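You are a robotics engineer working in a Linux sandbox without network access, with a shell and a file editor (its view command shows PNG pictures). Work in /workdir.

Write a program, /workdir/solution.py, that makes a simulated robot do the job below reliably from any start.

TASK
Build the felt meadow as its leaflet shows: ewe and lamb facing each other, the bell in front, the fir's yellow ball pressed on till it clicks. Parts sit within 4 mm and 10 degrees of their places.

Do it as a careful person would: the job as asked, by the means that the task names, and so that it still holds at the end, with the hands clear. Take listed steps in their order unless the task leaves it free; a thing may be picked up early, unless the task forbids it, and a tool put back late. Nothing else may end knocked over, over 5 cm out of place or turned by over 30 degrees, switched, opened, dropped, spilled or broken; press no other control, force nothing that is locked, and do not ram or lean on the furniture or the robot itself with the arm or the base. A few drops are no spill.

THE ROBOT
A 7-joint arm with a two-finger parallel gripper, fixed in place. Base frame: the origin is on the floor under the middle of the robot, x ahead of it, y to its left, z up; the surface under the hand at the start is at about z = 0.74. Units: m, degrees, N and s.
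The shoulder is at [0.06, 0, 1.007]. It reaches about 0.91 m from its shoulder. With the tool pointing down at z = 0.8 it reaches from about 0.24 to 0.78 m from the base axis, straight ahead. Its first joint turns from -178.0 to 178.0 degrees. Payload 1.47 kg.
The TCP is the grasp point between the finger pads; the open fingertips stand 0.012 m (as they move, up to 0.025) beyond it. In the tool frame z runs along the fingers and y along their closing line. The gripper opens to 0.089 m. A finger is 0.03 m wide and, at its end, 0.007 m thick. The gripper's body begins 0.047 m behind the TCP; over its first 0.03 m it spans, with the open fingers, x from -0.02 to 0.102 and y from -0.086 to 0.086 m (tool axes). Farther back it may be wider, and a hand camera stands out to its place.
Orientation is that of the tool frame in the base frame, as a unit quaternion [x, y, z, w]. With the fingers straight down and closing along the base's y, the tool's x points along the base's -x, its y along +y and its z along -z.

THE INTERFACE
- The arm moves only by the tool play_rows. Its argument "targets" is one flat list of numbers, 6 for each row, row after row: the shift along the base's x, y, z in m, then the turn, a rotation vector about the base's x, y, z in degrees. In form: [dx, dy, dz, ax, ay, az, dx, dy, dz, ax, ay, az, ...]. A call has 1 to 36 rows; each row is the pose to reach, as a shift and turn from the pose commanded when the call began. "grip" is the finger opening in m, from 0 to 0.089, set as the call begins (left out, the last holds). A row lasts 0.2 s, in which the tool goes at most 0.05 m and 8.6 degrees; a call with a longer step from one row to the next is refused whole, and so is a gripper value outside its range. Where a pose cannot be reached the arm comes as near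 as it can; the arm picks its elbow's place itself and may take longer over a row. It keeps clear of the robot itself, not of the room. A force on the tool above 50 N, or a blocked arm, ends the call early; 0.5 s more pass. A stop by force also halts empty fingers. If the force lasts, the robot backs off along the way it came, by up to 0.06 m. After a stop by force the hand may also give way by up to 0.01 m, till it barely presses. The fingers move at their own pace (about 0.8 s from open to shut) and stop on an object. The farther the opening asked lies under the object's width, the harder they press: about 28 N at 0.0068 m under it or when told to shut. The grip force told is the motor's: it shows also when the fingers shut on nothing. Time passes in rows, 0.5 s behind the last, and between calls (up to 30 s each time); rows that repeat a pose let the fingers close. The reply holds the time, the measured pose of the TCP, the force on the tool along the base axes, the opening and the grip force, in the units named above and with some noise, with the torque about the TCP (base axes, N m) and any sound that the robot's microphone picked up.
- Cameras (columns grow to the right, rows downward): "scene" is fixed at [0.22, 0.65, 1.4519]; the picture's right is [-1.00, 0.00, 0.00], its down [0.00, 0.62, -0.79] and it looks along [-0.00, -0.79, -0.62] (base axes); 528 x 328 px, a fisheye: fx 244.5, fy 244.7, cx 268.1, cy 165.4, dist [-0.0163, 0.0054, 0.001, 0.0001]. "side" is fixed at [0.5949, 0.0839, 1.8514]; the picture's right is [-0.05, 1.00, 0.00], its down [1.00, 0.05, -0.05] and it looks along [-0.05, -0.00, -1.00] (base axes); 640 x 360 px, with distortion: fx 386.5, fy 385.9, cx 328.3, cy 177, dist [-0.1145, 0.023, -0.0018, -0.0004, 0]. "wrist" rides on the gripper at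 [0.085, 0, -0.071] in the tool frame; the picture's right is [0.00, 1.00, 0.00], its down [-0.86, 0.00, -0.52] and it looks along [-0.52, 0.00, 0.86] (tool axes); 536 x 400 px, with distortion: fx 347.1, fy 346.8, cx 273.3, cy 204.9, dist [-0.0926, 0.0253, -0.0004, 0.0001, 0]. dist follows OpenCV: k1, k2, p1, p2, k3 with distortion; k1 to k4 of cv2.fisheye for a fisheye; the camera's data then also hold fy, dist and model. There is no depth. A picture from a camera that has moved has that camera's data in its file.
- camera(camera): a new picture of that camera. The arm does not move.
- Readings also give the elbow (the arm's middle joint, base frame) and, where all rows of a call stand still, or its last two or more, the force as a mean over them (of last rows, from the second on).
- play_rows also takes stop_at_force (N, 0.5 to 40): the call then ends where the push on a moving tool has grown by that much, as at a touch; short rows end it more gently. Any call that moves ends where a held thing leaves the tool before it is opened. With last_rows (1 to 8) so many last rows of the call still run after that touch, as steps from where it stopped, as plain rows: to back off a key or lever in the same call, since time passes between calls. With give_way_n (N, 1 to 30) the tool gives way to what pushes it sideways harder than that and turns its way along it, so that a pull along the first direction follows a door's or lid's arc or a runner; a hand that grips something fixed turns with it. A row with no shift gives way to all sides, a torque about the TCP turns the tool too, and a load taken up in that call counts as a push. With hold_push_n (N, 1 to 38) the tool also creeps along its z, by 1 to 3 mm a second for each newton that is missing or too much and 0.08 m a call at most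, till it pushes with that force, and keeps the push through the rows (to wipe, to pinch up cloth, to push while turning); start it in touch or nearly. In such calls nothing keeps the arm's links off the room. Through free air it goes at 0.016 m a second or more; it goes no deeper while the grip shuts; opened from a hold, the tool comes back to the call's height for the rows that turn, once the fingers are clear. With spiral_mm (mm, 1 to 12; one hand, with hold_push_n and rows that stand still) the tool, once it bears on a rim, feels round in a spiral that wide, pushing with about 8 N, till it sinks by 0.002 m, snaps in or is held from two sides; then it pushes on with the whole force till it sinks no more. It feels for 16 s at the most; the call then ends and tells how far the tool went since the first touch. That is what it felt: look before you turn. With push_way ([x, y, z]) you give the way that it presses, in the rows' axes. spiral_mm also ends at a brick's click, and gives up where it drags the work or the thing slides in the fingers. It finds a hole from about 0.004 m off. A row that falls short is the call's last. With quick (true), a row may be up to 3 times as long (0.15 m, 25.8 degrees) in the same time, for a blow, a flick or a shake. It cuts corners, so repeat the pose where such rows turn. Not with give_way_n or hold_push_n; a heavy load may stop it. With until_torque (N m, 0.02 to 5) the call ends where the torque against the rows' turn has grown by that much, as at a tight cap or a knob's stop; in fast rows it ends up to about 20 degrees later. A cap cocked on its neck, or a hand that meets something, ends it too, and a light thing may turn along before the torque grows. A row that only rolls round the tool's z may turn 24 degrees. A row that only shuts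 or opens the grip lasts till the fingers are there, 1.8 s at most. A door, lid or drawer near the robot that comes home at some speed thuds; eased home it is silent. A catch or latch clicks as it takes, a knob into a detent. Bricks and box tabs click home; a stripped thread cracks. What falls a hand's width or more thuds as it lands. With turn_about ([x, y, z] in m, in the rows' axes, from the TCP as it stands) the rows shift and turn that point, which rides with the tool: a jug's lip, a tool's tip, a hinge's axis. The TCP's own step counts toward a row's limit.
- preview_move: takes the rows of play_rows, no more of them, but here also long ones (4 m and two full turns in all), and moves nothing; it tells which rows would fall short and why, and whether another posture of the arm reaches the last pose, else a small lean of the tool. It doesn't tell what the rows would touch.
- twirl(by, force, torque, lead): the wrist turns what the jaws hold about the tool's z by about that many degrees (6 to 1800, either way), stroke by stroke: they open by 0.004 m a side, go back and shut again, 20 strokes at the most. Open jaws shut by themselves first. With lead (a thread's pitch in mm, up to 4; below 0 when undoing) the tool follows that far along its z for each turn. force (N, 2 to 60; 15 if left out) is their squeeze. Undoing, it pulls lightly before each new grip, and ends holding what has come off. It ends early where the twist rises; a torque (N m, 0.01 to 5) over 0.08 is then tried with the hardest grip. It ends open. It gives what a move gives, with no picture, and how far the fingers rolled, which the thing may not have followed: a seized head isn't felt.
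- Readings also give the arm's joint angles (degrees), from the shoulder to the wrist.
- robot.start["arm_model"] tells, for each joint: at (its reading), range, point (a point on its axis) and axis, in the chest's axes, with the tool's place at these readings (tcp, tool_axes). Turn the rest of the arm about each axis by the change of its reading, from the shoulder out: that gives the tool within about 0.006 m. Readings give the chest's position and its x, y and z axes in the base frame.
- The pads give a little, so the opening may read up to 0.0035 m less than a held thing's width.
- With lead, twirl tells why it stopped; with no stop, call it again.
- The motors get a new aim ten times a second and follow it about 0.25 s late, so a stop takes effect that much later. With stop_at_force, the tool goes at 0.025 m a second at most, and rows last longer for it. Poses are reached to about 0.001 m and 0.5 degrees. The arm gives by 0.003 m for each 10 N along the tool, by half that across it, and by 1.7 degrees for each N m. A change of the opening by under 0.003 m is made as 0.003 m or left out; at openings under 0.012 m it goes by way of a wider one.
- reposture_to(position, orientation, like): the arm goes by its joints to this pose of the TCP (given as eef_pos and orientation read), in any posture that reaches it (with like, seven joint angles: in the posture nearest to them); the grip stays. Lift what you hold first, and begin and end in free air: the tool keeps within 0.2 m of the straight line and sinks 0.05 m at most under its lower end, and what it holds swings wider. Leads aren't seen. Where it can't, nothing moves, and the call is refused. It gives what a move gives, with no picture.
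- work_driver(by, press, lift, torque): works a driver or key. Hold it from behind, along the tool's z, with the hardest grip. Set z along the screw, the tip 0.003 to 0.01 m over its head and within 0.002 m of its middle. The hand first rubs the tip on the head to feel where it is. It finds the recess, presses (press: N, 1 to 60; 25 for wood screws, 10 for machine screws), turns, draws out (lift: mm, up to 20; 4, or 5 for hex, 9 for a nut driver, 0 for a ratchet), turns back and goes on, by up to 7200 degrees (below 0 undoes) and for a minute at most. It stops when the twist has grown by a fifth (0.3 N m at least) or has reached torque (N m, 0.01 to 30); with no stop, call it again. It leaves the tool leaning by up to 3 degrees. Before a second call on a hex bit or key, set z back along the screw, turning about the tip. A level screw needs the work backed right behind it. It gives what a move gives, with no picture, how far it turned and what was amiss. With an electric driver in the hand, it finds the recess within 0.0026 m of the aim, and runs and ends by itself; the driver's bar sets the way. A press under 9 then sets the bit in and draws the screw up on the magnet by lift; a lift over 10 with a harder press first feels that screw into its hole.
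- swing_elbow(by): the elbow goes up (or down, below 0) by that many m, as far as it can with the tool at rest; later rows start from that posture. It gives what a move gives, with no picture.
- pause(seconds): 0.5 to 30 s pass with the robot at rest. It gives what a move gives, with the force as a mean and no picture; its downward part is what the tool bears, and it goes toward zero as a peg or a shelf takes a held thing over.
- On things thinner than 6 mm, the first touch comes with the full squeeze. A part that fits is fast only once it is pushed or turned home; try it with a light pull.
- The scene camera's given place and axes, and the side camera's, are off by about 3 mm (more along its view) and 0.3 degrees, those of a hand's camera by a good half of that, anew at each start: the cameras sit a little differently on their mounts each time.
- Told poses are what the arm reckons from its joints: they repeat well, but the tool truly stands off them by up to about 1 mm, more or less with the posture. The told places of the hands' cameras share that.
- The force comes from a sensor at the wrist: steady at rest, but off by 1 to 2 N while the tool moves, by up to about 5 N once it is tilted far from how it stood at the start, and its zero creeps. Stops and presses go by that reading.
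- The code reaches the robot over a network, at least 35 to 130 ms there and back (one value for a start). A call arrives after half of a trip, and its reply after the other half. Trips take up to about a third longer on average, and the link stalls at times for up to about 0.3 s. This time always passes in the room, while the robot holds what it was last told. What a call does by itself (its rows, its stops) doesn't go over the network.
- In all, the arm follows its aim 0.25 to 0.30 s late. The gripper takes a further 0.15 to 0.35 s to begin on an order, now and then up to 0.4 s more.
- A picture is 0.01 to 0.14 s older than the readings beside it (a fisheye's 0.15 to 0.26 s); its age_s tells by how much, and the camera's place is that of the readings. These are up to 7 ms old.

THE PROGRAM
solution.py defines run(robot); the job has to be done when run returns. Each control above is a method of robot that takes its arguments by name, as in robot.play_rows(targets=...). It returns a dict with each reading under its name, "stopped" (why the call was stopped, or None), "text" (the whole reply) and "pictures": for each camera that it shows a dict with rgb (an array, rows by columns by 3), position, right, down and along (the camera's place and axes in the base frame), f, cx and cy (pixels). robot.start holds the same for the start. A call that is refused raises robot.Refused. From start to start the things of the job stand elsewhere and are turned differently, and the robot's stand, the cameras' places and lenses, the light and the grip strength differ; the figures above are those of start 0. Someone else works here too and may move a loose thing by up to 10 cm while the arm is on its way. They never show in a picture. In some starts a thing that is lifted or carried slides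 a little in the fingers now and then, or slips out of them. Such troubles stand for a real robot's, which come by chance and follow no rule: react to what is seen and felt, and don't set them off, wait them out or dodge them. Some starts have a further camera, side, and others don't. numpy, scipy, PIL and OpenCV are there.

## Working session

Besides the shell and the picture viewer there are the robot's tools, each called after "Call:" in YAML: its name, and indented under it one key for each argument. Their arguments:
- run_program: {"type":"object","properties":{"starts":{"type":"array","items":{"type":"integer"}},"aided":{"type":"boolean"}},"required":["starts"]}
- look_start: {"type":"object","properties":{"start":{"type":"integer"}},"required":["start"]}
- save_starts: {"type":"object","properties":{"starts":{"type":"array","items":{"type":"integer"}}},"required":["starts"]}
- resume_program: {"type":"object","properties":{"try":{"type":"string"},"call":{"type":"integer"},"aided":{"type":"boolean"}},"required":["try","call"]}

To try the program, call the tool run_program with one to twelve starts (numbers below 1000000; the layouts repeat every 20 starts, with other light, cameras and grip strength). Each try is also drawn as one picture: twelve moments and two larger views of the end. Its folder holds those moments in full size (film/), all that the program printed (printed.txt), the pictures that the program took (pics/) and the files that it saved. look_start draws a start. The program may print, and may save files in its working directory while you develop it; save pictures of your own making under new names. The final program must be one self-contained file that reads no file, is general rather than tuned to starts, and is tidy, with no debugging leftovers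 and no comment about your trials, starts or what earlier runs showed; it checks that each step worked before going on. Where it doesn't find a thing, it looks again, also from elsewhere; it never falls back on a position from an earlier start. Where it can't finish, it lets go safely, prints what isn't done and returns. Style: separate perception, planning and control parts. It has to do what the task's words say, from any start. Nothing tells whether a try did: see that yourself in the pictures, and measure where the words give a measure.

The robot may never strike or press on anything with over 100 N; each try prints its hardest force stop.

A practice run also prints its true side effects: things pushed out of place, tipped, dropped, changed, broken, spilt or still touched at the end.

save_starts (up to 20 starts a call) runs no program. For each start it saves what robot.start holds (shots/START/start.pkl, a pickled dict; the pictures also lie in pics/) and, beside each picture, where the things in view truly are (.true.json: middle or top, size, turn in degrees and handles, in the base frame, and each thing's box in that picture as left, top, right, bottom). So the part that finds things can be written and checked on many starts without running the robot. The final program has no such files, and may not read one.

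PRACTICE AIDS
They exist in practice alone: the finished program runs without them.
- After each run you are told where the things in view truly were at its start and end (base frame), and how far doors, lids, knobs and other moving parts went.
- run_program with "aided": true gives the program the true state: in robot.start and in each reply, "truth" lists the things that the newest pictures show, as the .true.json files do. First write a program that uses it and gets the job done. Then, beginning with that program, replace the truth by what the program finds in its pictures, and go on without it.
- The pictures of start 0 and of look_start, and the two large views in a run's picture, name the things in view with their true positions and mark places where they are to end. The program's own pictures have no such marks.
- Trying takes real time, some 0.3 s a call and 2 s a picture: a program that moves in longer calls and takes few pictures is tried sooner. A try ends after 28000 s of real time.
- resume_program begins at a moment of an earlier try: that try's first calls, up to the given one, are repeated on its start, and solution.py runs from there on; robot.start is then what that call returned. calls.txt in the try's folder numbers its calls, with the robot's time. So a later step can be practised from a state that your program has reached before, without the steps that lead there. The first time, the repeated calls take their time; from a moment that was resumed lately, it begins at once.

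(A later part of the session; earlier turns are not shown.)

```bash
cd /workdir && ls && wc -l src/*.py && tail -60 runs/066_start615/log.txt
```

```text
dev
mk.sh
pics
runs
shots
solution.py
src
start0
tmp
    78 src/00_head.py
   307 src/10_parts.py
   571 src/20_vision.py
   159 src/25_scene.py
   480 src/30_plan.py
   151 src/40_arm.py
   456 src/50_job.py
  2202 total
[730s c419]   insert True short0.0 T[18.3, 6.0] ang[39.5 -8.2 -0.1] F[ 0.7 -0.2  0.2]
[737s c424]   v71 seated trunk ok d[ 0.2 -0.3  0.6] r[ 0.  0. -0.] m0.88/0.73/0.87 
[741s c426]   v72 update largest tier True d[-1.2  0.6 -0. ] tilt0 m1.00/0.99/0.96 
[745s c429]   v73 update largest tier True d[-0.  -0.2  0. ] tilt0 m1.00/0.99/0.94 m1.00/0.99/0.91 
[757s c438] TAKE largest tier h0 at[-4.   0.  18.8] ang[ -2.7 -15.   -0. ] w58.0 gf27.8 
[760s c440]   v74 held d[ 0.1 -0.1  0.8] r[-0.  -0.6  0. ] m0.97/0.91/0.81 
[760s c440]   v74 base  d[0.2 0.1 0. ] r[-0.1  0.2 -0. ] m0.82/0.67/0.94
[773s c445]   insert True short20.2 T[66.3] ang[ -5.9 -15.3  -0.1] F[ 0.8 -0.5 -0.3]
[781s c450]   v75 seated largest tier ok d[ 0.3 -0.   0.3] r[-1.1 -0.2  0. ] m0.90/0.98/0.92 
[789s c452]   v76 update large tier True d[-1.   0.3 -0. ] tilt0 m1.00/0.99/0.96 
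[792s c455]   v77 update large tier True d[-0.2  0.   0. ] tilt0 m1.00/0.98/0.94 m1.00/0.99/0.92 
[801s c461] TAKE large tier h0 at[-8.   0.  20.3] ang[  5.6 -22.5  -0. ] w48.7 gf27.8 
[803s c463]   v78 held d[-0.2 -0.1  0.1] r[ 0.  -0.7  0. ] m0.96/0.88/0.86 
[803s c463]   v78 base  d[-0.1 -0.3  0. ] r[ 0.2 -0.   0. ] m0.28/0.97/0.92
[816s c467]   insert True short0.0 T[] ang[ 10.  -22.8  -0.4] F[ 0.8 -0.6 -0.4]
[824s c472]   v79 seated large tier ok d[ 0.3  0.2 -0.2] r[-0.8  0.3  0. ] m0.86/0.99/0.63 
[828s c474]   v80 update small tier True d[-0.2  0.3 -0. ] tilt0 m1.00/0.97/0.95 
[831s c477]   v81 update small tier True d[-0.2 -0.1  0. ] tilt0 m1.00/0.97/0.94 m1.00/0.98/0.93 
[841s c483] TAKE small tier h0 at[-11.5   0.   20. ] ang[  0.2 -45.   -0. ] w38.3 gf28.1 
[843s c485]   v82 held d[-0.1 -0.1 -0.2] r[-0.1  0.   0. ] m0.95/0.75/0.67 
[843s c485]   v82 base  d[-0.  0.  0.] r[-0. -0. -0.] m0.30/0.99/0.95
[854s c488]   insert True short0.0 T[] ang[ -5.1 -44.6  -0.7] F[ 1.  -0.9 -0.4]
[861s c493]   v83 seated small tier ok d[-0.2 -0.5  0.1] r[0.8 0.7 0. ] m0.83/0.99/0.63 
[864s c495]   v84 update smallest tier True d[-0.9  0.  -0. ] tilt0 m1.00/0.97/0.96 
[868s c498]   v85 update smallest tier True d[ 0.1  0.  -0. ] tilt0 m1.00/0.97/0.96 m1.00/0.98/0.92 
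[880s c507] TAKE smallest tier h0 at[ 0.   0.  22.1] ang[-21.6  -7.5   0. ] w30.7 gf27.8 
[882s c509]   v86 held d[-0.2 -0.   0.4] r[ 0.  -0.5  0. ] m0.99/0.91/0.83 
[882s c509]   v86 base  d[0.4 0.2 0. ] r[-0.1  0.2 -0. ] m0.29/0.97/0.97
[890s c512]   insert True short0.0 T[] ang[-20.7  -8.2  -0.5] F[ 0.8 -0.3 -0.3]
[896s c517]   v87 seated smallest tier ok d[0.5 0.3 0.1] r[-0.1  1.5 -0. ] m0.75/0.97/0.62 
[900s c519]   v88 update yellow ball True d[-0.2  0.1 -0. ] tilt0 m1.00/0.95/0.98 
[920s c530]   v93 update yellow ball True d[0.3 0.1 0.1] tilt0 m1.00/0.95/0.92 m1.00/0.97/0.97 
[930s c536]    STOP stopped in row 3: the held thing left the tool; the commanded pose is now the measured one [750.8  70.6 778.8] [ 0.9 -0.4 -0.6] ['work_on', 'step', 'take', 'pinch', 'ease_shut']
[930s c536]    raise stopped in row 3: the held thing left the tool; the commanded pose is  ['take', 'pinch', 'ease_shut', 'play']
[935s c540] TAKE yellow ball h0 at[ 0.   0.  21.4] ang[-24.5  -7.5  -0. ] w20.0 gf0.9 
[937s c542]   v94 held d[0.1 0.1 0.5] r[0. 0. 0.] m0.91/0.83/0.71 
[937s c542]   v94 base  d[-0.1  0.   0. ] r[-0. -0. -0.] m0.23/0.96/0.96
[952s c554]   ease True short0.0 F[-0.6, -0.6, -0.7, -0.7, -0.6, -0.7, -0.7] lean[0.6 0.2] w20.0
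[959s c559]   v95 seated yellow ball ok d[0.4 0.1 2.9] r[-0.1  0.1  0. ] m1.00/0.99/0.94 
[962s c561]   v96 seated yellow ball ok d[0.1 0.2 2. ] r[-0.  0. -0.] m1.00/0.99/0.92 
[981s c577]    HEARD : snap
[982s c578]   PRESSED yellow ball click True
[987s c581]   v97 seated yellow ball ok d[ 0.1 -0.   0.4] r[-0. -0. -0.] m1.00/0.99/0.94 
[995s c587]   v100 seated ewe's body ok d[-0.1 -0.8  1.3] r[ 0.6  0.6 -0.6] m0.69/0.96/0.94 
[995s c587]   v100 seated lamb's body ok d[-0.1 -0.6  1. ] r[ 0.3 -0.5 -0.4] m0.78/0.96/0.90 
[995s c587]   v100 seated tail pompom ok d[-0.1  0.1 -0.7] r[-0.1 -0.   0. ] m1.00/0.95/0.59 
[995s c587]   v100 seated collar NONE d[-0.1 -0.2  0.4] r[ 0.2 -0.  -0.1] m0.12/0.80/0.97 
[995s c587]   v100 seated ewe's head ok d[-0.5  0.6  0.7] r[-0.3 -0.2 -0.1] m1.00/0.94/0.79 
[995s c587]   v100 seated lamb's head ok d[-0.2  0.4  0.4] r[-0.7  0.6  0.5] m1.00/0.90/0.77 
[995s c587]   v100 seated yellow ball ok d[ 0.1  0.2 -0.6] r[-0.1 -0.1 -0. ] m1.00/0.98/0.94 
[995s c587] REVIEWED ['collar']
[1000s c589]   v101 seated collar NONE d[-0.3  0.1  0. ] r[-0.3 -0.3 -0.2] m0.15/0.96/0.97 
[1003s c591]   v102 seated collar NONE d[-0.3  0.2  0. ] r[-0.3 -0.2 -0.1] m0.15/0.96/0.96 
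[1007s c593]   v103 seated collar NONE d[-0.4 -0.1 -0.6] r[-0.2 -0.5 -0.1] m0.15/0.95/0.96 
[1007s c593]    raise the collar does not sit in its place ['run', 'run', 'build', 'work_on', 'step', 'confirm']
Trouble with the collar: the collar does not sit in its place
[1018s c597]   v104 seated collar ok d[-0.2 -0.2 -1. ] r[ 0.1 -0.3 -0.3] m0.31/0.97/0.98 
[1021s c599]   v105 seated collar ok d[-0.5  0.1 -0.9] r[-0.3 -0.1 -0.4] m0.22/0.94/0.96 
The meadow is built.
[1022s c600] END cpu 124
```

```bash
cd /workdir && cat src/50_job.py
```

```text
# ---------------------------------------------------------------------------------------------
# The job: survey the bench, then put each part in its seat in the leaflet's order.
# ---------------------------------------------------------------------------------------------

TRIES = 20                      # for each seat
PROBES = 8                      # touches on the rim of a hole before the hand looks again


class Job:
    def __init__(self, robot):
        self.arm, self.scene = Arm(robot), Scene()
        self.held = self.hold = None        # the part in the hand, posed in the tool frame, and how it is held
        self.done = set()                   # the seats that have been checked
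        self.tries, self.failures = Counter(), Counter()

    # Moving and looking

    @property
    def load(self):
        """The corners of what the hand holds, in the tool frame."""
        return carry(self.held.pose, self.held.part.corners) if self.held else np.zeros((0, 3))

    @property
    def ahead(self):
        """The yaw with which the camera looks across the board toward the robot's side."""
        return heading(-self.scene.board.pose[:3, 1])

    def go(self, goal, opening=None):
        """Takes the hand and its load to a pose; the fingers close in free air before, and open after."""
        arm, space = self.arm, Space(self.scene.relief())
        change = 0 if opening is None else opening - arm.opening
        if change < -3:
            lack = 8 - min(space.headroom(arm.aim[None], size)[0][0] for size in (arm.opening, opening))
            if lack > 0:
                arm.slide(UP * min(lack, 160), 30)
            arm.grip(opening)
        if arm.wound_up:
            with suppress(Trouble):
                self.unwind(space)
        try:
            arm.travel(plan_route(space, arm.state, goal, arm.opening, self.load))
        except Short:
            self.unwind(space)
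            arm.travel(plan_route(space, arm.state, goal, arm.opening, self.load))
        if change > 3:
            arm.grip(opening)

    def unwind(self, space):
        """The arm picks its postures itself and can wind itself up; it is set right high over the board."""
        arm = self.arm
        with suppress(Short):
            arm.travel(plan_route(space, arm.state, home_pose(self.scene.board), arm.opening, self.load))
        postures = plan_unwinding(space, arm.model, arm.joints, arm.opening, self.load)
        for joints in () if arm.reposture(postures[-1]) else postures:
            arm.reposture(joints)
        if arm.wound_up:
            raise Trouble("the arm does not unwind")

    def look(self):
        return View(self.arm.picture(), self.arm.pose, self.arm.opening, self.scene.tone, self.scene.mount)

    def look_at(self, target, yaws, dip, distance):
        tool = plan_view(Space(self.scene.relief()), target, np.array(yaws), dip, distance, self.load)
        self.go(tool, None if self.held else WIDEST)
        view = self.look()
        if self.held:
            view.clear &= ~view.shadow([carry(view.tool, self.load)], 5)
        return view

    def look_again(self, target, views):
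        """Adds a close view of a point from a side that none of these views has."""
        taken = np.array([heading(-view.tool[:3, 0]) for view in views] or [heading(-self.arm.aim[:3, 0])])
        apart = 65 if len(taken) == 1 else 125
        yaws = np.r_[taken + apart, taken - apart]
        fresh = [yaw for yaw in yaws if abs(wrap(yaw - taken)).min() > 0.7 * apart]
        views.append(self.look_at(target, fresh or yaws, 58, 175))

    # The survey

    def find_board(self):
        """Looks down from high up, in a fan round the robot, till the whole board has been seen."""
        arm, scene, views = self.arm, self.scene, []
        arm.slide(UP * max(1100 - arm.aim[2, 3], 1), ROW_SHIFT)
        for bearing in (20, 50, -10, -40, -70, -10, 50, 80, 110, 50):
            target = SHOULDER * (1, 1, 0) + turn(UP, bearing) @ (490, 0, MAT_TOP)
            arm.travel(arm.line(view_pose(target, bearing + 180, 92, 570), ROW_SHIFT), WIDEST)
            picture = arm.picture()
            scene.tone = board_tone(picture["rgb"]) if scene.tone is None else scene.tone
            if scene.tone is not None:
                views.append(View(picture, arm.pose, arm.opening, scene.tone, scene.mount))
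            for first in range(len(views)):
                found = rectangle(views[first:], "mat", MAT_TOP)
                if found and abs(np.array(found[1]) - np.ptp(BOARD.corners, axis=0)[:2]).max() < 20:
                    facing = 180 * (carry(inverse(found[0]), SHOULDER)[1] > 0)
                    return scene.lay_out(Thing(BOARD, found[0] @ pose((0, 0, TABLE_TOP - MAT_TOP), turn(UP, facing))))
        raise Trouble("the board is not to be seen")

    def scan(self, aside, height):
        """Pictures of the whole board from above."""
        spots = [carry(self.scene.board.pose, (x, -10, MAT_TOP - TABLE_TOP)) for x in (-340, -170, 0, 170, 320)]
        if gap(pose(spots[-1]), self.arm.pose) < gap(pose(spots[0]), self.arm.pose):
            spots.reverse()
        return [self.look_at(spot, [self.ahead + aside], 90, height) for spot in spots]

    def round_the_slab(self, dip, distance):
        """Pictures of the slab from three sides."""
        middle = raised(self.scene.slab.pose, SLAB_HEIGHT)[:3, 3]
        return [self.look_at(middle, [self.ahead + aside], dip + more, distance) for aside, more in ((-75, 0), (0, 12), (75, 0))]

    def survey(self):
        """Measures the camera's mount, the board and the slab; gives the pictures."""
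        scene = self.scene
        for aside in (0, 40, -40):
            views = self.scan(aside, 380)
            if scene.slab is None:
                scene.mount = calibrate(views)
            board, slab = flat_thing(BOARD, views, TABLE_TOP), flat_thing(SLAB, views, MAT_TOP, scene.slab)
            if board and slab:
                break
        else:
            raise Trouble("the slab is not to be seen")
        if scene.slab:
            scene.move(scene.slab, slab.pose)
        scene.lay_out(board, slab)
        close = self.round_the_slab(70, 300)
        scene.move(slab, refine(slab, close, scene.things, (2, 2, 0.01, 0.01, 0.01, 1), (4, 3, 2)).pose)
        return views + close

    def search(self, seat):
        """The loose part for a seat, or None if it turns out to sit there.
        A missing part is looked for where it last was, and then everywhere."""
        scene, part = self.scene, seat.part
        if scene.lacks(part) and part in scene.last_seen:
            spot = np.r_[scene.last_seen.pop(part)[:2], MAT_TOP]
            near_seat = np.linalg.norm((spot - (scene.base(seat).pose @ seat.at)[:3, 3])[:2]) < 30
            if near_seat and self.inspect(seat) is not None:
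                return None
            scene.spot(part, [self.look_at(spot, [heading(SHOULDER - spot) + aside], 78, 290) for aside in (-50, 50)])
        for aside, height in ((0, 330), (60, 300), (-60, 300)):
            if not scene.loose(part) or scene.lacks(part) and not aside:
                scene.spot(part, self.scan(aside, height))
        if scene.loose(part):
            return scene.loose(part)[0]
        scene.mistaken.clear()
        if self.inspect(seat) is None:
            raise Trouble(f"the {part.name} is not to be seen")
        return None

    # Taking a part

    def choose(self, thing, seat, variety):
        """A grasp, and where to park the part unless it can go straight to its seat."""
        direct = seat_target(seat, self.scene.base(seat))
        grasp, target = plan_transfer(Space(self.scene.relief(thing)), thing, direct, self.arm.state[3], variety)
        return grasp, None if target is direct else target

    def hover(self, thing, grasp, above):
        """Brings the open fingers over a thing."""
        top = carry(thing.pose, thing.part.corners)[:, 2].max()
        self.go(within_reach(raised(grasp.tool, above + max(top - grasp.tool[2, 3], 0))), grasp.opening)

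    def approach(self, thing, seat, variety):
        """Measures a thing from the side and from right above, and from more sides while there is doubt.
        A ball is seen from low down all round, since its hole may point any way."""
        scene, views = self.scene, []
        grasp, parking = self.choose(thing, seat, variety)
        if not (grasp and scene.on_stand(thing)):
            yaw = heading(-grasp.tool[:3, 0] if grasp else SHOULDER - thing.middle)
            views.append(self.look_at(thing.middle, [yaw + 70, yaw - 70], 62, 170))
            scene.update(thing, views)
            grasp, parking = self.choose(thing, seat, variety)
        for aside in (-120, -40, 40, 120) if thing.part in BALLS else ():
            views.append(self.look_at(thing.middle, [heading(SHOULDER - thing.middle) + aside], 45, 170))
        for look in range(3):
            if grasp and look == 0:
                self.hover(thing, grasp, 45)
                views.append(self.look())
            else:
                self.look_again(thing.middle, views)
            sure = scene.update(thing, views)
            grasp, parking = self.choose(thing, seat, variety)
            if sure and grasp:
                break
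        return grasp, parking

    def sweep(self, thing, variety):
        """Nudges a thing that is hemmed in toward the open."""
        arm = self.arm
        tool, shift = plan_sweep(Space(self.scene.relief(thing)), thing, variety)
        self.go(within_reach(raised(tool, 45)), 0)
        if arm.feel(tool, 3):
            arm.slide(UP * 1.5)
        arm.feel(shifted(arm.aim, shift), 6)
        thing.pose = shifted(thing.pose, (arm.pose - tool)[:3, 3] * (0.6, 0.6, 0))
        arm.slide(UP * 25)

    def take(self, thing, grasp):
        arm, hold = self.arm, grasp.hold
        self.hover(thing, grasp, 30)
        if arm.feel(raised(grasp.tool, 25), 4) or arm.feel(raised(grasp.tool, 3), 4):
            raise Trouble(f"the fingers met something at the {thing.part.name}")
        arm.settle(raised(grasp.tool, 3))
        lying = thing.part in RODS and thing.tilt > 45      # a rod that lies is gripped from as low as can be
        if arm.feel(raised(grasp.tool, -2.5 * lying), 3, 1.5):
            arm.slide(UP * 0.7)
        (arm.pinch if hold.shut else arm.grip)(hold.shut)
        if not arm.holds(hold):
            arm.grip(grasp.opening)
            raise Trouble(f"the grip on the {thing.part.name} is not as planned")
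        held = inverse(arm.pose) @ grasp.tool @ grasp.held
        held[1, 3] -= carry(held, hold.at)[1]
        self.scene.forget(thing)
        self.held, self.hold, arm.clicked = Thing(thing.part, held), hold, False
        arm.slide(UP * 18, 6)

    # Putting it down

    def placing(self, target, stickiness):
        space = Space(self.scene.relief())
        return plan_placing(space, self.held.pose, self.hold.width, target, self.arm.state[3], stickiness)

    def release(self, opening):
        thing = Thing(self.held.part, self.arm.pose @ self.held.pose)
        self.arm.grip(opening)
        self.held = None
        self.scene.things.append(thing)
        return thing

    def park(self, targets):
        """Sets down what the hand holds on a free spot."""
        arm = self.arm
        placing = next(filter(None, (self.placing(target, 200) for target in targets)), None)
        if placing is None:
            raise Trouble(f"there is no way to set the {self.held.part.name} down")
        tool = raised(placing.goal @ inverse(self.held.pose), placing.short)
        self.go(raised(tool, 20))
        arm.feel(raised(tool, 0 if placing.short else -3), 3, 2.5)
        self.release(placing.opening)
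        arm.slide(UP * 20)

    def sight(self, seat):
        """Hovers over a seat and measures both it and the part in the hand; tells whether the seat is there."""
        arm, scene, held = self.arm, self.scene, self.held
        base = scene.base(seat)
        placing = self.placing(seat_target(seat, base), 200)
        if placing is None:
            raise Trouble(f"the {held.part.name} does not reach its seat as it is held")
        mouth = carry(base.pose @ seat.at, np.add(seat.mouth, UP * seat.depth))
        hover = raised(placing.goal @ inverse(held.pose), seat.depth + 35)
        self.go(within_reach(sighting(hover, self.load, mouth)))
        if not arm.holds(self.hold):
            raise Trouble(f"the {held.part.name} is not in the hand as planned")
        view = self.look()
        fitted = scene.fit_held(Thing(held.part, arm.pose @ held.pose), self.hold, view)
        held.pose = inverse(arm.pose) @ fitted.pose
        return scene.fit_base(seat, view, fitted)

    def line_up(self, entry, axis):
        """Brings the part in the hand to just above its seat."""
        arm = self.arm
        if arm.feel(within_reach(shifted(entry, axis * 15)), 5):
            raise Trouble(f"something is in the way of the {self.held.part.name}")
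        if not arm.feel(shifted(entry, axis * 4), 4):
            arm.settle(shifted(entry, axis * 4))

    def ease_on(self, seat, placing):
        """Lowers the lightly held ball over the trunk, step by step; tells whether it met nothing.
        A leaning trunk gives way only toward upright, so the ball is aimed a little to that side."""
        arm, axis = self.arm, self.scene.base(seat).pose[:3, 2]
        entry = shifted(placing.goal @ inverse(self.held.pose), axis * seat.depth - 0.3 * TRUNK.height * axis * (1, 1, 0))
        self.line_up(entry, axis)
        idle = arm.rest()
        for depth in np.minimum((1, 2, 3, 4, 5.5, 8), seat.depth - placing.short):
            if (arm.rest(shifted(entry, -axis * depth)) - idle) @ axis > 0.6:
                arm.slide(axis * (15 + depth), 5)
                return False
        return True

    def insert(self, seat, placing):
        """Lowers the part into its seat, and feels for the hole if it sits on the rim; tells whether it went in."""
        arm, axis = self.arm, self.scene.base(seat).pose[:3, 2]
        start = entry = shifted(placing.goal @ inverse(self.held.pose), axis * seat.depth)
        short = max(placing.short, 2 * (seat.part in TIERS))       # a tier slides home by itself
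        mouth, travel = carry(self.held.pose, seat.mouth), seat.depth - short
        touches, lags = [], []
        self.line_up(entry, axis)
        for _ in range(PROBES):
            for force in (3, 6):
                arm.feel(shifted(start, -axis * (travel + (0 if short else 6))), force, 2)
                off = carry(arm.pose, mouth) - carry(entry, mouth)
                sunk = -off @ axis
                if sunk > travel - 1.5:
                    break
            if sunk > seat.enough:
                return True
            if sunk < -2.5 and not touches:     # the part hangs lower in the fingers than it seemed to
                self.held.pose = shifted(self.held.pose, sunk * axis @ arm.pose[:3, :3])
                break
            touches.append([*(off + axis * sunk)[:2], sunk])
            lags.append(touches[-1][:2] - (start - entry)[:2, 3])
            start = shifted(entry, [*next_probe(touches) - np.mean(lags, axis=0), 0])
            lifted = shifted(arm.aim, axis * max(2.5 + sunk, 2.5))
            arm.play(arm.line(lifted, 4) + [lifted] + 2 * [shifted(start, axis * max(2.5, 2.5 - sunk))])
        arm.slide(axis * 12)
        return False

    def put(self, seat):
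        for _ in range(3):
            if not self.sight(seat):
                self.survey()
                if not self.sight(seat):
                    bearer = LEGS.get(seat.part, seat.base).name
                    self.done -= {other for other in SEATS if other.part.name == bearer}
                    raise Trouble(f"the {bearer} is not where it was")
            placing = self.placing(seat_target(seat, self.scene.base(seat)), 10)
            if placing and (self.ease_on if seat.part is BALL else self.insert)(seat, placing):
                self.scene.seated[seat] = self.release(placing.opening)
                return self.arm.slide(UP * 20)
        raise Trouble(f"the {seat.part.name} does not go in")

    # Checking and pressing home

    def inspect(self, seat):
        """How much too high a part stands in its seat, seen from up to three sides; None if it is not there."""
        views, middle = [], carry(self.scene.base(seat).pose @ seat.at, seat.part.middle)
        for _ in range(3):
            self.look_again(middle, views)
            high = self.scene.fit_seated(seat, views)
            if high is not None and high < 2.8:
                break
        return high

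    def press(self, seat, most):
        """Presses a part down with the shut fingertips, till it clicks or the force is this much."""
        arm, thing = self.arm, self.scene.seated[seat]
        axis = self.scene.base(seat).pose[:3, 2]
        top = carry(thing.pose, np.add(seat.mouth, UP * thing.part.height))
        rots = np.array([hand_turn(heading(SHOULDER - top) + aside, lean) for aside, lean in product((0, -40, 40), range(0, -21, -4))])
        tools = pose(top - rots[..., 2] * fingertip(0), rots)
        tool = tools[reach_costs(tools, 10).argmin()]
        self.go(within_reach(raised(tool, 25)), 0)
        arm.feel(raised(tool, 4), 4)
        arm.settle(raised(tool, 4))
        idle, clicked = arm.force, arm.clicked
        arm.feel(shifted(tool, -axis * 14), 3, 1.5)
        for _ in range(30):
            off = tool[:3, 3] - arm.pose[:3, 3]
            if arm.clicked > clicked or (arm.force - idle) @ axis > most or off @ axis > 16:
                break
            arm.play(2 * [shifted(arm.aim, 0.7 * (off - axis * (off @ axis)) - 1.6 * axis)])
        arm.play([shifted(arm.aim, axis * rise) for rise in (8, 16, 24)])
        arm.aim = arm.pose

    def confirm(self, seat):
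        """Checks that a part sits in its seat, and presses it home if it has to be."""
        for presses in range(4):
            high = self.inspect(seat)
            if high is None or seat.part in TIERS and high > 6:
                break
            silent = seat.part is BALL and not self.arm.clicked and presses < 2
            if not silent and (high < 2.8 or seat.part in TIERS or presses > 1 and high < 3.8):
                self.scene.mistaken.clear()
                return self.done.add(seat)
            self.press(seat, 42 if seat.part is BALL else 8)
        self.scene.forget(self.scene.seated[seat])
        raise Trouble(f"the {seat.part.name} does not sit in its place")

    def review(self):
        """Looks the whole meadow over; seats that seem amiss have to be checked again."""
        views = self.round_the_slab(58, 330)
        for seat in SEATS:
            if seat not in self.missing() and seat.part not in (*RODS, *TIERS):
                high = self.scene.fit_seated(seat, views)
                if high is None or high > 3.5:
                    self.done.discard(seat)

    # The whole

    def step(self, seat, variety):
        """Takes a part to its seat and checks it there, or only sets it down so that it can be gripped anew."""
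        thing = None if seat in self.scene.seated else self.search(seat)
        if thing:
            grasp, parking = self.approach(thing, seat, variety)
            if grasp is None:
                self.sweep(thing, variety)
                raise Trouble(f"there was no way to grip the {thing.part.name}")
            self.take(thing, grasp)
            if parking:
                return self.park([parking])
            self.put(seat)
        self.confirm(seat)

    def free_the_hand(self):
        """After a trouble: backs off, and sets down what the hand still holds."""
        arm = self.arm
        for last_resort in (False, False, True):
            with suppress(Trouble):
                if self.held and not arm.keeps(self.hold):
                    self.scene.last_seen[self.held.part], self.held = arm.pose[:3, 3], None
                if self.held and last_resort:
                    arm.feel(raised(arm.aim, TABLE_TOP - arm.aim[2, 3]), 3)
                    self.release(min(self.hold.width + 10, WIDEST))
                arm.slide(UP * 25)
                if self.held:
                    thing = Thing(self.held.part, arm.pose @ self.held.pose)
                    self.park(parking_target(self.scene.relief(), thing, tilt) for tilt in TILTS)
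                return

    def persist(self, action):
        """Does something that only looks, with up to three tries."""
        for _ in range(2):
            try:
                return action()
            except Trouble as trouble:
                print(f"Trouble while looking: {trouble}")
                self.free_the_hand()
        return action()

    def missing(self):
        self.done &= set(self.scene.seated)
        return [seat for seat in SEATS if seat not in self.done]

    def work_on(self, seat):
        """One go at a seat. When much goes wrong, the whole bench is looked over anew."""
        self.tries[seat] += 1
        if self.tries[seat] > TRIES:
            raise Trouble(f"the {seat.part.name} could not be put in its place")
        try:
            self.step(seat, self.failures[seat] + self.tries[seat] // 4)
        except Trouble as trouble:
            print(f"Trouble with the {seat.part.name}: {trouble}")
            self.failures[seat] += 1
            self.free_the_hand()
            if self.failures[seat] % 4 == 0:
                self.scene.take_stock(self.persist(self.survey))
                self.persist(self.review)

    def build(self):
        self.persist(self.find_board)
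        self.scene.take_stock(self.persist(self.survey))
        for review in (True, False):
            while self.missing():
                self.work_on(self.missing()[0])
            if review:
                self.persist(self.review)
        self.arm.slide(UP * 60, 30)


def run(robot):
    job = Job(robot)
    try:
        job.build()
    except Trouble as trouble:
        print(f"Stopped: {trouble}")
    missing = [seat.part.name for seat in job.missing()]
    print("Not done: " + ", ".join(missing) if missing else "The meadow is built.")
```

```bash
cd /workdir && cat src/25_scene.py && cat src/00_head.py
```

```text
class Scene:
    """What is known of the bench: the board, the slab and the small parts, loose or in their seats."""

    def __init__(self):
        self.tone, self.mount = None, CAMERA
        self.board = self.slab = self.ground = None
        self.things, self.seated = [], {}
        self.last_seen = {}         # for each part that has gone missing, the place where it was
        self.mistaken = []          # places where a close look did not show the part that is wanted now

    def lay_out(self, board, slab=None):
        self.board, self.slab = board, slab
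        self.ground = Relief(board).plus(*self.others(*self.things))

    def others(self, *but):
        return [thing for thing in [self.board, self.slab] + self.things if thing and thing not in but]

    def relief(self, without=None):
        relief = self.ground.plus(*(thing for thing in self.things if thing is not without))
        if without:             # if it lies where the leaflet might stand, the leaflet stands farther back
            beyond = carry(relief.back @ without.pose, without.part.corners) @ (0, 1, -LEAFLET_LEAN)
            relief.foot += np.clip(beyond.max() - 2 - relief.foot, 0, 20)
        return relief

    def loose(self, part):
        """The loose parts of a kind; those that lie about come before those on stands."""
        return sorted((thing for thing in self.things if thing.part is part and thing not in self.seated.values()),
                      key=self.on_stand)

    def lacks(self, part):
        return sum(thing.part is part for thing in self.things) < sum(seat.part is part for seat in SEATS)

    def base(self, seat):
        return next((thing for other, thing in self.seated.items() if other.part is seat.base), self.slab)

    def stack(self, base):
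        """A thing and all that is seated on it."""
        riders = [thing for seat, thing in self.seated.items() if seat.base is base.part]
        return [base] + [thing for rider in riders for thing in self.stack(rider)]

    def move(self, base, to):
        by = to @ inverse(base.pose)
        for thing in self.stack(base):
            thing.pose = by @ thing.pose

    def forget(self, base):
        for thing in self.stack(base):
            self.things.remove(thing)
            self.last_seen[thing.part] = thing.middle
        self.seated = {seat: thing for seat, thing in self.seated.items() if thing in self.things}

    def on_stand(self, thing):
        return thing.tilt < 8 and any(gap(thing.pose, self.board.pose @ at) < 4 for at in STANDS.get(thing.part, []))

    def floats(self, thing):
        """Whether a thing seems to stand upright in the air."""
        return thing.tilt < 8 and not self.on_stand(thing) and hovering(thing, self.ground) > 1.7

    def fit_on_stand(self, thing, views):
        """The fit of a part that stands in a hole or on a pin, where it can only lean or turn a little."""
        spread = (0.6, 0.6, 0.3, 1.2, 1.2, 0.01) if thing.part.round else (2, 2, 0.3, 0.5, 0.5, 15)
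        fitted = refine(thing, views, self.others(thing), spread, (5, 3, 2, 2), pivot=np.zeros(3))
        return fitted, match(fitted, views, self.others(thing))

    def spot(self, part, views, least=0.0):
        """Looks in the views for a missing part: on its stands, on the bench and on top of other things."""
        for at in STANDS.get(part, []):
            start = Thing(part, self.board.pose @ at)
            if self.lacks(part) and all(gap(start.pose, thing.pose) > 6 for thing in self.things):
                thing, rating = self.fit_on_stand(start, views)
                if rating.good:
                    self.things.append(thing)
        if self.lacks(part):
            found = (find(part, views, self.others(), self.ground, self.mistaken)
                     or find(part, views, self.others(), self.relief(), self.mistaken))
            if found and found[1].score > least:
                self.things.append(found[0])

    def take_stock(self, views):
        """Notes every loose part that these views show; those on stands and large ones first, as they hide others."""
        for thing in [thing for thing in self.things if thing not in self.seated.values()]:
            rating = match(thing, views, self.others(thing))
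            if rating.seen > 0.5 and rating.fill < 0.4:
                self.forget(thing)
        for part in sorted({seat.part for seat in SEATS}, key=lambda part: (part not in STANDS, -part.areas.sum())):
            self.spot(part, views, 0.35 if part in (EWE, LAMB) else 0.5)

    def update(self, thing, views):
        """Fits a loose thing anew to close views; tells whether the fit is beyond doubt."""
        others = self.others(thing)
        if self.on_stand(thing):
            fitted, rating = self.fit_on_stand(thing, views)
        else:
            relief = self.relief(thing) if hovering(thing, self.ground) > 12 else self.ground
            fitted, rating = locate(thing.part, views, thing.middle, others, relief, earlier=[thing])
        if not (rating.good and match(fitted, views[-1:], others).good):
            self.forget(thing)
            self.mistaken.append(thing.middle)
            self.spot(thing.part, views[-1:])
            raise Trouble(f"the {thing.part.name} is not where it was")
        thing.pose = fitted.pose
        return rating.score > 0.6 and not self.floats(thing)

    def fit_base(self, seat, view, held):
        """Fits anew what a part is about to go on; tells whether it is still about where it was."""
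        base = self.base(seat)
        shape = Thing(LEGS.get(seat.part, base.part), base.pose)
        others = [other for other in self.others(base) if other.part.name != shape.part.name] + [held]
        pivot, spread = seat.at[:3, 3], (1.5, 1.5, 0.4, 0.7, 0.7, 2)
        if base.part is SLAB:
            spread = (1.0, 1.0, 0.01, 0.01, 0.01, 0.2)
        elif base.part is TRUNK:
            pivot, spread = np.zeros(3), (0.4, 0.4, 0.3, 2, 2, 0.01)
        fitted = refine(shape, [view], others, spread, (8, 5, 3, 2, 2), pivot=pivot)
        there = match(fitted, [view], others).edge > (0.6 if seat.part in LEGS else 0.42)
        if there:
            self.move(base, fitted.pose)
        return there

    @staticmethod
    def fit_held(held, hold, view):
        """The fit of what the hand holds: as it was gripped, unless it has clearly slid or swung between the pads."""
        axes, spin = view.tool[:3, :3], 0.01 if held.part.round else 1

        def fit(spread, slide=0, swung=0):
            start = nudged(held.pose, np.r_[-slide * UP, swung * axes[:, 1]], carry(held.pose, hold.at))
            thing = refine(Thing(held.part, start), [view], [], spread, (6, 4, 3, 2), axes, np.array(hold.at))
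            return thing, match(thing, [view], []).edge

        loose = (0.6, 0.3, 2.5, 0.5, 1.5, 1.5 * spin)
        moved = [fit(loose, slide) for slide in (-8, -4, 0, 4, 8)] + [fit(loose, 0, swung) for swung in (-7, -3, 3, 7)]
        best, edge = max(moved, key=lambda pair: pair[1] - 0.02 * gap(pair[0].pose, held.pose))
        firm, firm_edge = fit((0.25, 0.3, 0.4, 0.3, 0.4, spin))
        if edge < firm_edge + 0.14:
            best, edge = firm, firm_edge
        if edge < 0.18:
            raise Trouble(f"the {held.part.name} has shifted in the hand")
        return best

    def fit_seated(self, seat, views):
        """How much too high a part stands in its seat; None if the views do not show it there."""
        goal, known = self.base(seat).pose @ seat.at, self.seated.get(seat)
        others = self.others(known)
        spread = (0.8, 0.8, 2.5, 1.5, 1.5, 0.01 if seat.part.round else 3)
        fits = [refine(Thing(seat.part, raised(goal, lift)), views, others, spread, pivot=np.array(seat.mouth))
                for lift in (0, 4, 8)]
        thing, rating = max(((fit, match(fit, views, others)) for fit in fits),
                            key=lambda pair: pair[1].score - 0.01 * gap(pair[0].pose, goal))
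        shift = thing.middle - carry(goal, seat.part.middle)
        angle = angle_between(thing.pose[:3, 2], goal[:3, 2]) if seat.part.round else np.linalg.norm(swing(goal, thing.pose))
        shown = rating.fill > 0.9 and rating.edge > 0.25 if seat.part in (POMPOM, *TIERS) else rating.good
        if not shown or np.hypot(*shift[:2]) > (5 if seat.base is TRUNK else 3.3) or angle > 8 or shift[2] < -5:
            return None
        if known is None:
            self.things.append(thing)
        self.seated.setdefault(seat, thing).pose = thing.pose
        return shift[2]


"""Builds the felt meadow: ewe, lamb and fir on the green slab.

Lengths are in mm and angles in degrees; a pose is a 4 x 4 matrix in the robot's base frame.
The file has five sections: the parts, perception, planning, control and the job itself.
"""
from collections import Counter
from contextlib import suppress
from dataclasses import dataclass, field
from functools import lru_cache
from itertools import chain, product

import cv2
import numpy as np
from scipy import ndimage
from scipy.spatial import ConvexHull
from scipy.spatial.transform import Rotation

UP = np.array([0.0, 0.0, 1.0])


class Trouble(Exception):
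    """A step did not go as planned; the job looks again and goes on from what it sees."""


def pose(at=(0, 0, 0), rot=np.eye(3)):
    """One pose, or a stack of them."""
    out = np.zeros(np.broadcast_shapes(np.shape(at)[:-1], rot.shape[:-2]) + (4, 4))
    out[..., :3, :3], out[..., :3, 3], out[..., 3, 3] = rot, at, 1
    return out


def turn(axis, degrees):
    return Rotation.from_rotvec(np.multiply.outer(np.radians(degrees), axis)).as_matrix()


def carry(by, points):
    """The points, moved by a pose."""
    return np.asarray(points, float) @ by[:3, :3].T + by[:3, 3]


def shifted(start, by):
    return pose(start[..., :3, 3] + by, start[..., :3, :3])


def raised(start, by):
    return shifted(start, np.multiply.outer(by, UP))


def inverse(of):
    return np.linalg.inv(of)


def unit(vector):
    return vector / np.maximum(np.linalg.norm(vector, axis=-1, keepdims=True), 1e-9)


def wrap(degrees):
    return (degrees + 180) % 360 - 180


def heading(vector):
    return np.degrees(np.arctan2(vector[..., 1], vector[..., 0]))


def angle_between(a, b):
    return np.degrees(np.arccos(np.clip((unit(a) * unit(b)).sum(-1), -1, 1)))


def gap(a, b):
    """The distance between two poses' origins."""
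    return float(np.linalg.norm(a[:3, 3] - b[:3, 3]))


def swing(a, b):
    """The turn from one pose to another, as a rotation vector."""
    return Rotation.from_matrix(b[..., :3, :3] @ np.swapaxes(a[..., :3, :3], -1, -2)).as_rotvec(degrees=True)
```

```bash
cd /workdir && for d in runs/066_start6*; do echo $d; grep -E "seated collar|REVIEWED" $d/log.txt | cut -c1-110; done
```

```text
runs/066_start611
[459s c294]   v52 seated collar ok d[-0.1  0.3 -1.4] r[-0.4 -1.7 -0.4] m0.71/0.96/0.90 
[830s c527]   v91 seated collar NONE d[ 0.5 -0.1  1.7] r[-0.   0.3 -0.1] m0.14/0.73/0.89 
[830s c527] REVIEWED ['collar']
[836s c529]   v92 seated collar ok d[0.3 0.6 1.1] r[-0.4 -0.1  0.1] m0.16/0.95/0.97 
runs/066_start612
[554s c322]   v54 seated collar ok d[-0.1  0.1 -1.4] r[2.2 0.6 0.1] m0.71/0.98/0.86 
[934s c538]   v93 seated collar ok d[-0.8  0.1 -0.4] r[-0.  -0.1  1.8] m0.20/0.71/0.93 
[934s c538] REVIEWED []
runs/066_start613
[455s c286]   v52 seated collar ok d[ 0.2 -0.2 -2. ] r[-0.5 -1.9 -0.3] m0.74/0.97/0.90 
[830s c517]   v91 seated collar ok d[ 0.1 -0.1  0.3] r[-0.3 -0.4  0.9] m0.24/0.90/0.77 
[830s c517] REVIEWED []
runs/066_start614
[464s c288]   v52 seated collar ok d[ 0.  -0.3 -2. ] r[-0.6 -1.9 -1.1] m0.70/0.97/0.89 
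[868s c522]   v95 seated collar NONE d[ 0.9 -0.1  0.3] r[-0.6  0.1  1.1] m0.08/0.93/0.92 
[868s c522] REVIEWED ['collar']
[873s c524]   v96 seated collar ok d[0.6 0.6 0.5] r[-0.5  0.1  0.1] m0.16/0.97/0.96 
runs/066_start615
[469s c301]   v52 seated collar ok d[-0.2 -0.6 -1.2] r[ 0.4 -1.3 -1.1] m0.71/0.97/0.90 
[995s c587]   v100 seated collar NONE d[-0.1 -0.2  0.4] r[ 0.2 -0.  -0.1] m0.12/0.80/0.97 
[995s c587] REVIEWED ['collar']
[1000s c589]   v101 seated collar NONE d[-0.3  0.1  0. ] r[-0.3 -0.3 -0.2] m0.15/0.96/0.97 
[1003s c591]   v102 seated collar NONE d[-0.3  0.2  0. ] r[-0.3 -0.2 -0.1] m0.15/0.96/0.96 
[1007s c593]   v103 seated collar NONE d[-0.4 -0.1 -0.6] r[-0.2 -0.5 -0.1] m0.15/0.95/0.96 
[1018s c597]   v104 seated collar ok d[-0.2 -0.2 -1. ] r[ 0.1 -0.3 -0.3] m0.31/0.97/0.98 
[1021s c599]   v105 seated collar ok d[-0.5  0.1 -0.9] r[-0.3 -0.1 -0.4] m0.22/0.94/0.96 
runs/066_start616
[517s c309]   v55 seated collar ok d[-0.1 -0.  -0.6] r[-0.2 -1.8 -0.5] m0.72/0.96/0.90 
[917s c551]   v96 seated collar NONE d[1.2 0.4 0.5] r[-0.9  0.2  2.3] m0.10/0.93/0.87 
[917s c551] REVIEWED ['tail pompom', 'collar']
[925s c555]   v98 seated collar ok d[ 0.9  0.9 -0.8] r[-0.5  0.1  0.1] m0.25/0.94/0.96 
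runs/066_start617
[444s c291]   v52 seated collar ok d[ 0.5  0.4 -1.4] r[-0.5 -1.6  0.1] m0.75/0.96/0.91 
[783s c504]   v91 seated collar ok d[0.7 0.  0.1] r[0.  0.3 1.5] m0.16/0.78/0.87 
[783s c504] REVIEWED []
runs/066_start618
[466s c288]   v52 seated collar ok d[ 0.1  0.3 -1.8] r[-0.7 -2.  -1. ] m0.73/0.96/0.86 
[840s c515]   v91 seated collar ok d[1.1 0.3 0.3] r[-0.9  0.   1.8] m0.16/0.69/0.91 
[840s c515] REVIEWED []
runs/066_start619
[462s c284]   v52 seated collar ok d[ 0.5 -0.3 -1.6] r[-0.  -1.3 -1.1] m0.72/0.96/0.87 
[879s c539]   v97 seated collar NONE d[ 1.6 -0.2  0.6] r[-0.5  0.3  1.3] m0.12/0.70/0.86 
[879s c539] REVIEWED ['collar']
[885s c541]   v98 seated collar ok d[1.7 0.2 0.4] r[-0.5  0.8  0.2] m0.22/0.98/0.96 
runs/066_start620
[506s c306]   v54 seated collar ok d[ 0.2 -0.1 -1.8] r[-0.3 -1.2 -1.5] m0.71/0.96/0.85 
[906s c556]   v96 seated collar ok d[-0.6 -0.1  0.3] r[ 0.  -0.2  1.6] m0.17/0.87/0.90 
[906s c556] REVIEWED []
runs/066_start621
[456s c288]   v52 seated collar ok d[ 0.   0.2 -0.6] r[-0.7 -1.8 -0.6] m0.72/0.96/0.90 
[953s c590]   v103 seated collar NONE d[ 0.7 -0.4  0.8] r[-0.4  0.2  2.1] m0.10/0.83/0.93 
[953s c590] REVIEWED ['collar']
[958s c592]   v104 seated collar ok d[ 0.4 -0.1  0.1] r[-0.1 -0.  -0.1] m0.16/0.96/0.98 
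runs/066_start622
[523s c326]   v59 seated collar ok d[-0.3 -0.4 -2.4] r[-0.5 -1.9 -1. ] m0.70/0.97/0.87 
[953s c570]   v102 seated collar NONE d[ 0.3 -0.   0.6] r[-0.4 -0.1  1.3] m0.12/0.77/0.92 
[953s c570] REVIEWED ['collar']
[958s c572]   v103 seated collar ok d[0.3 0.6 0.9] r[-0.4 -0.1 -0.3] m0.16/0.96/0.95 
```

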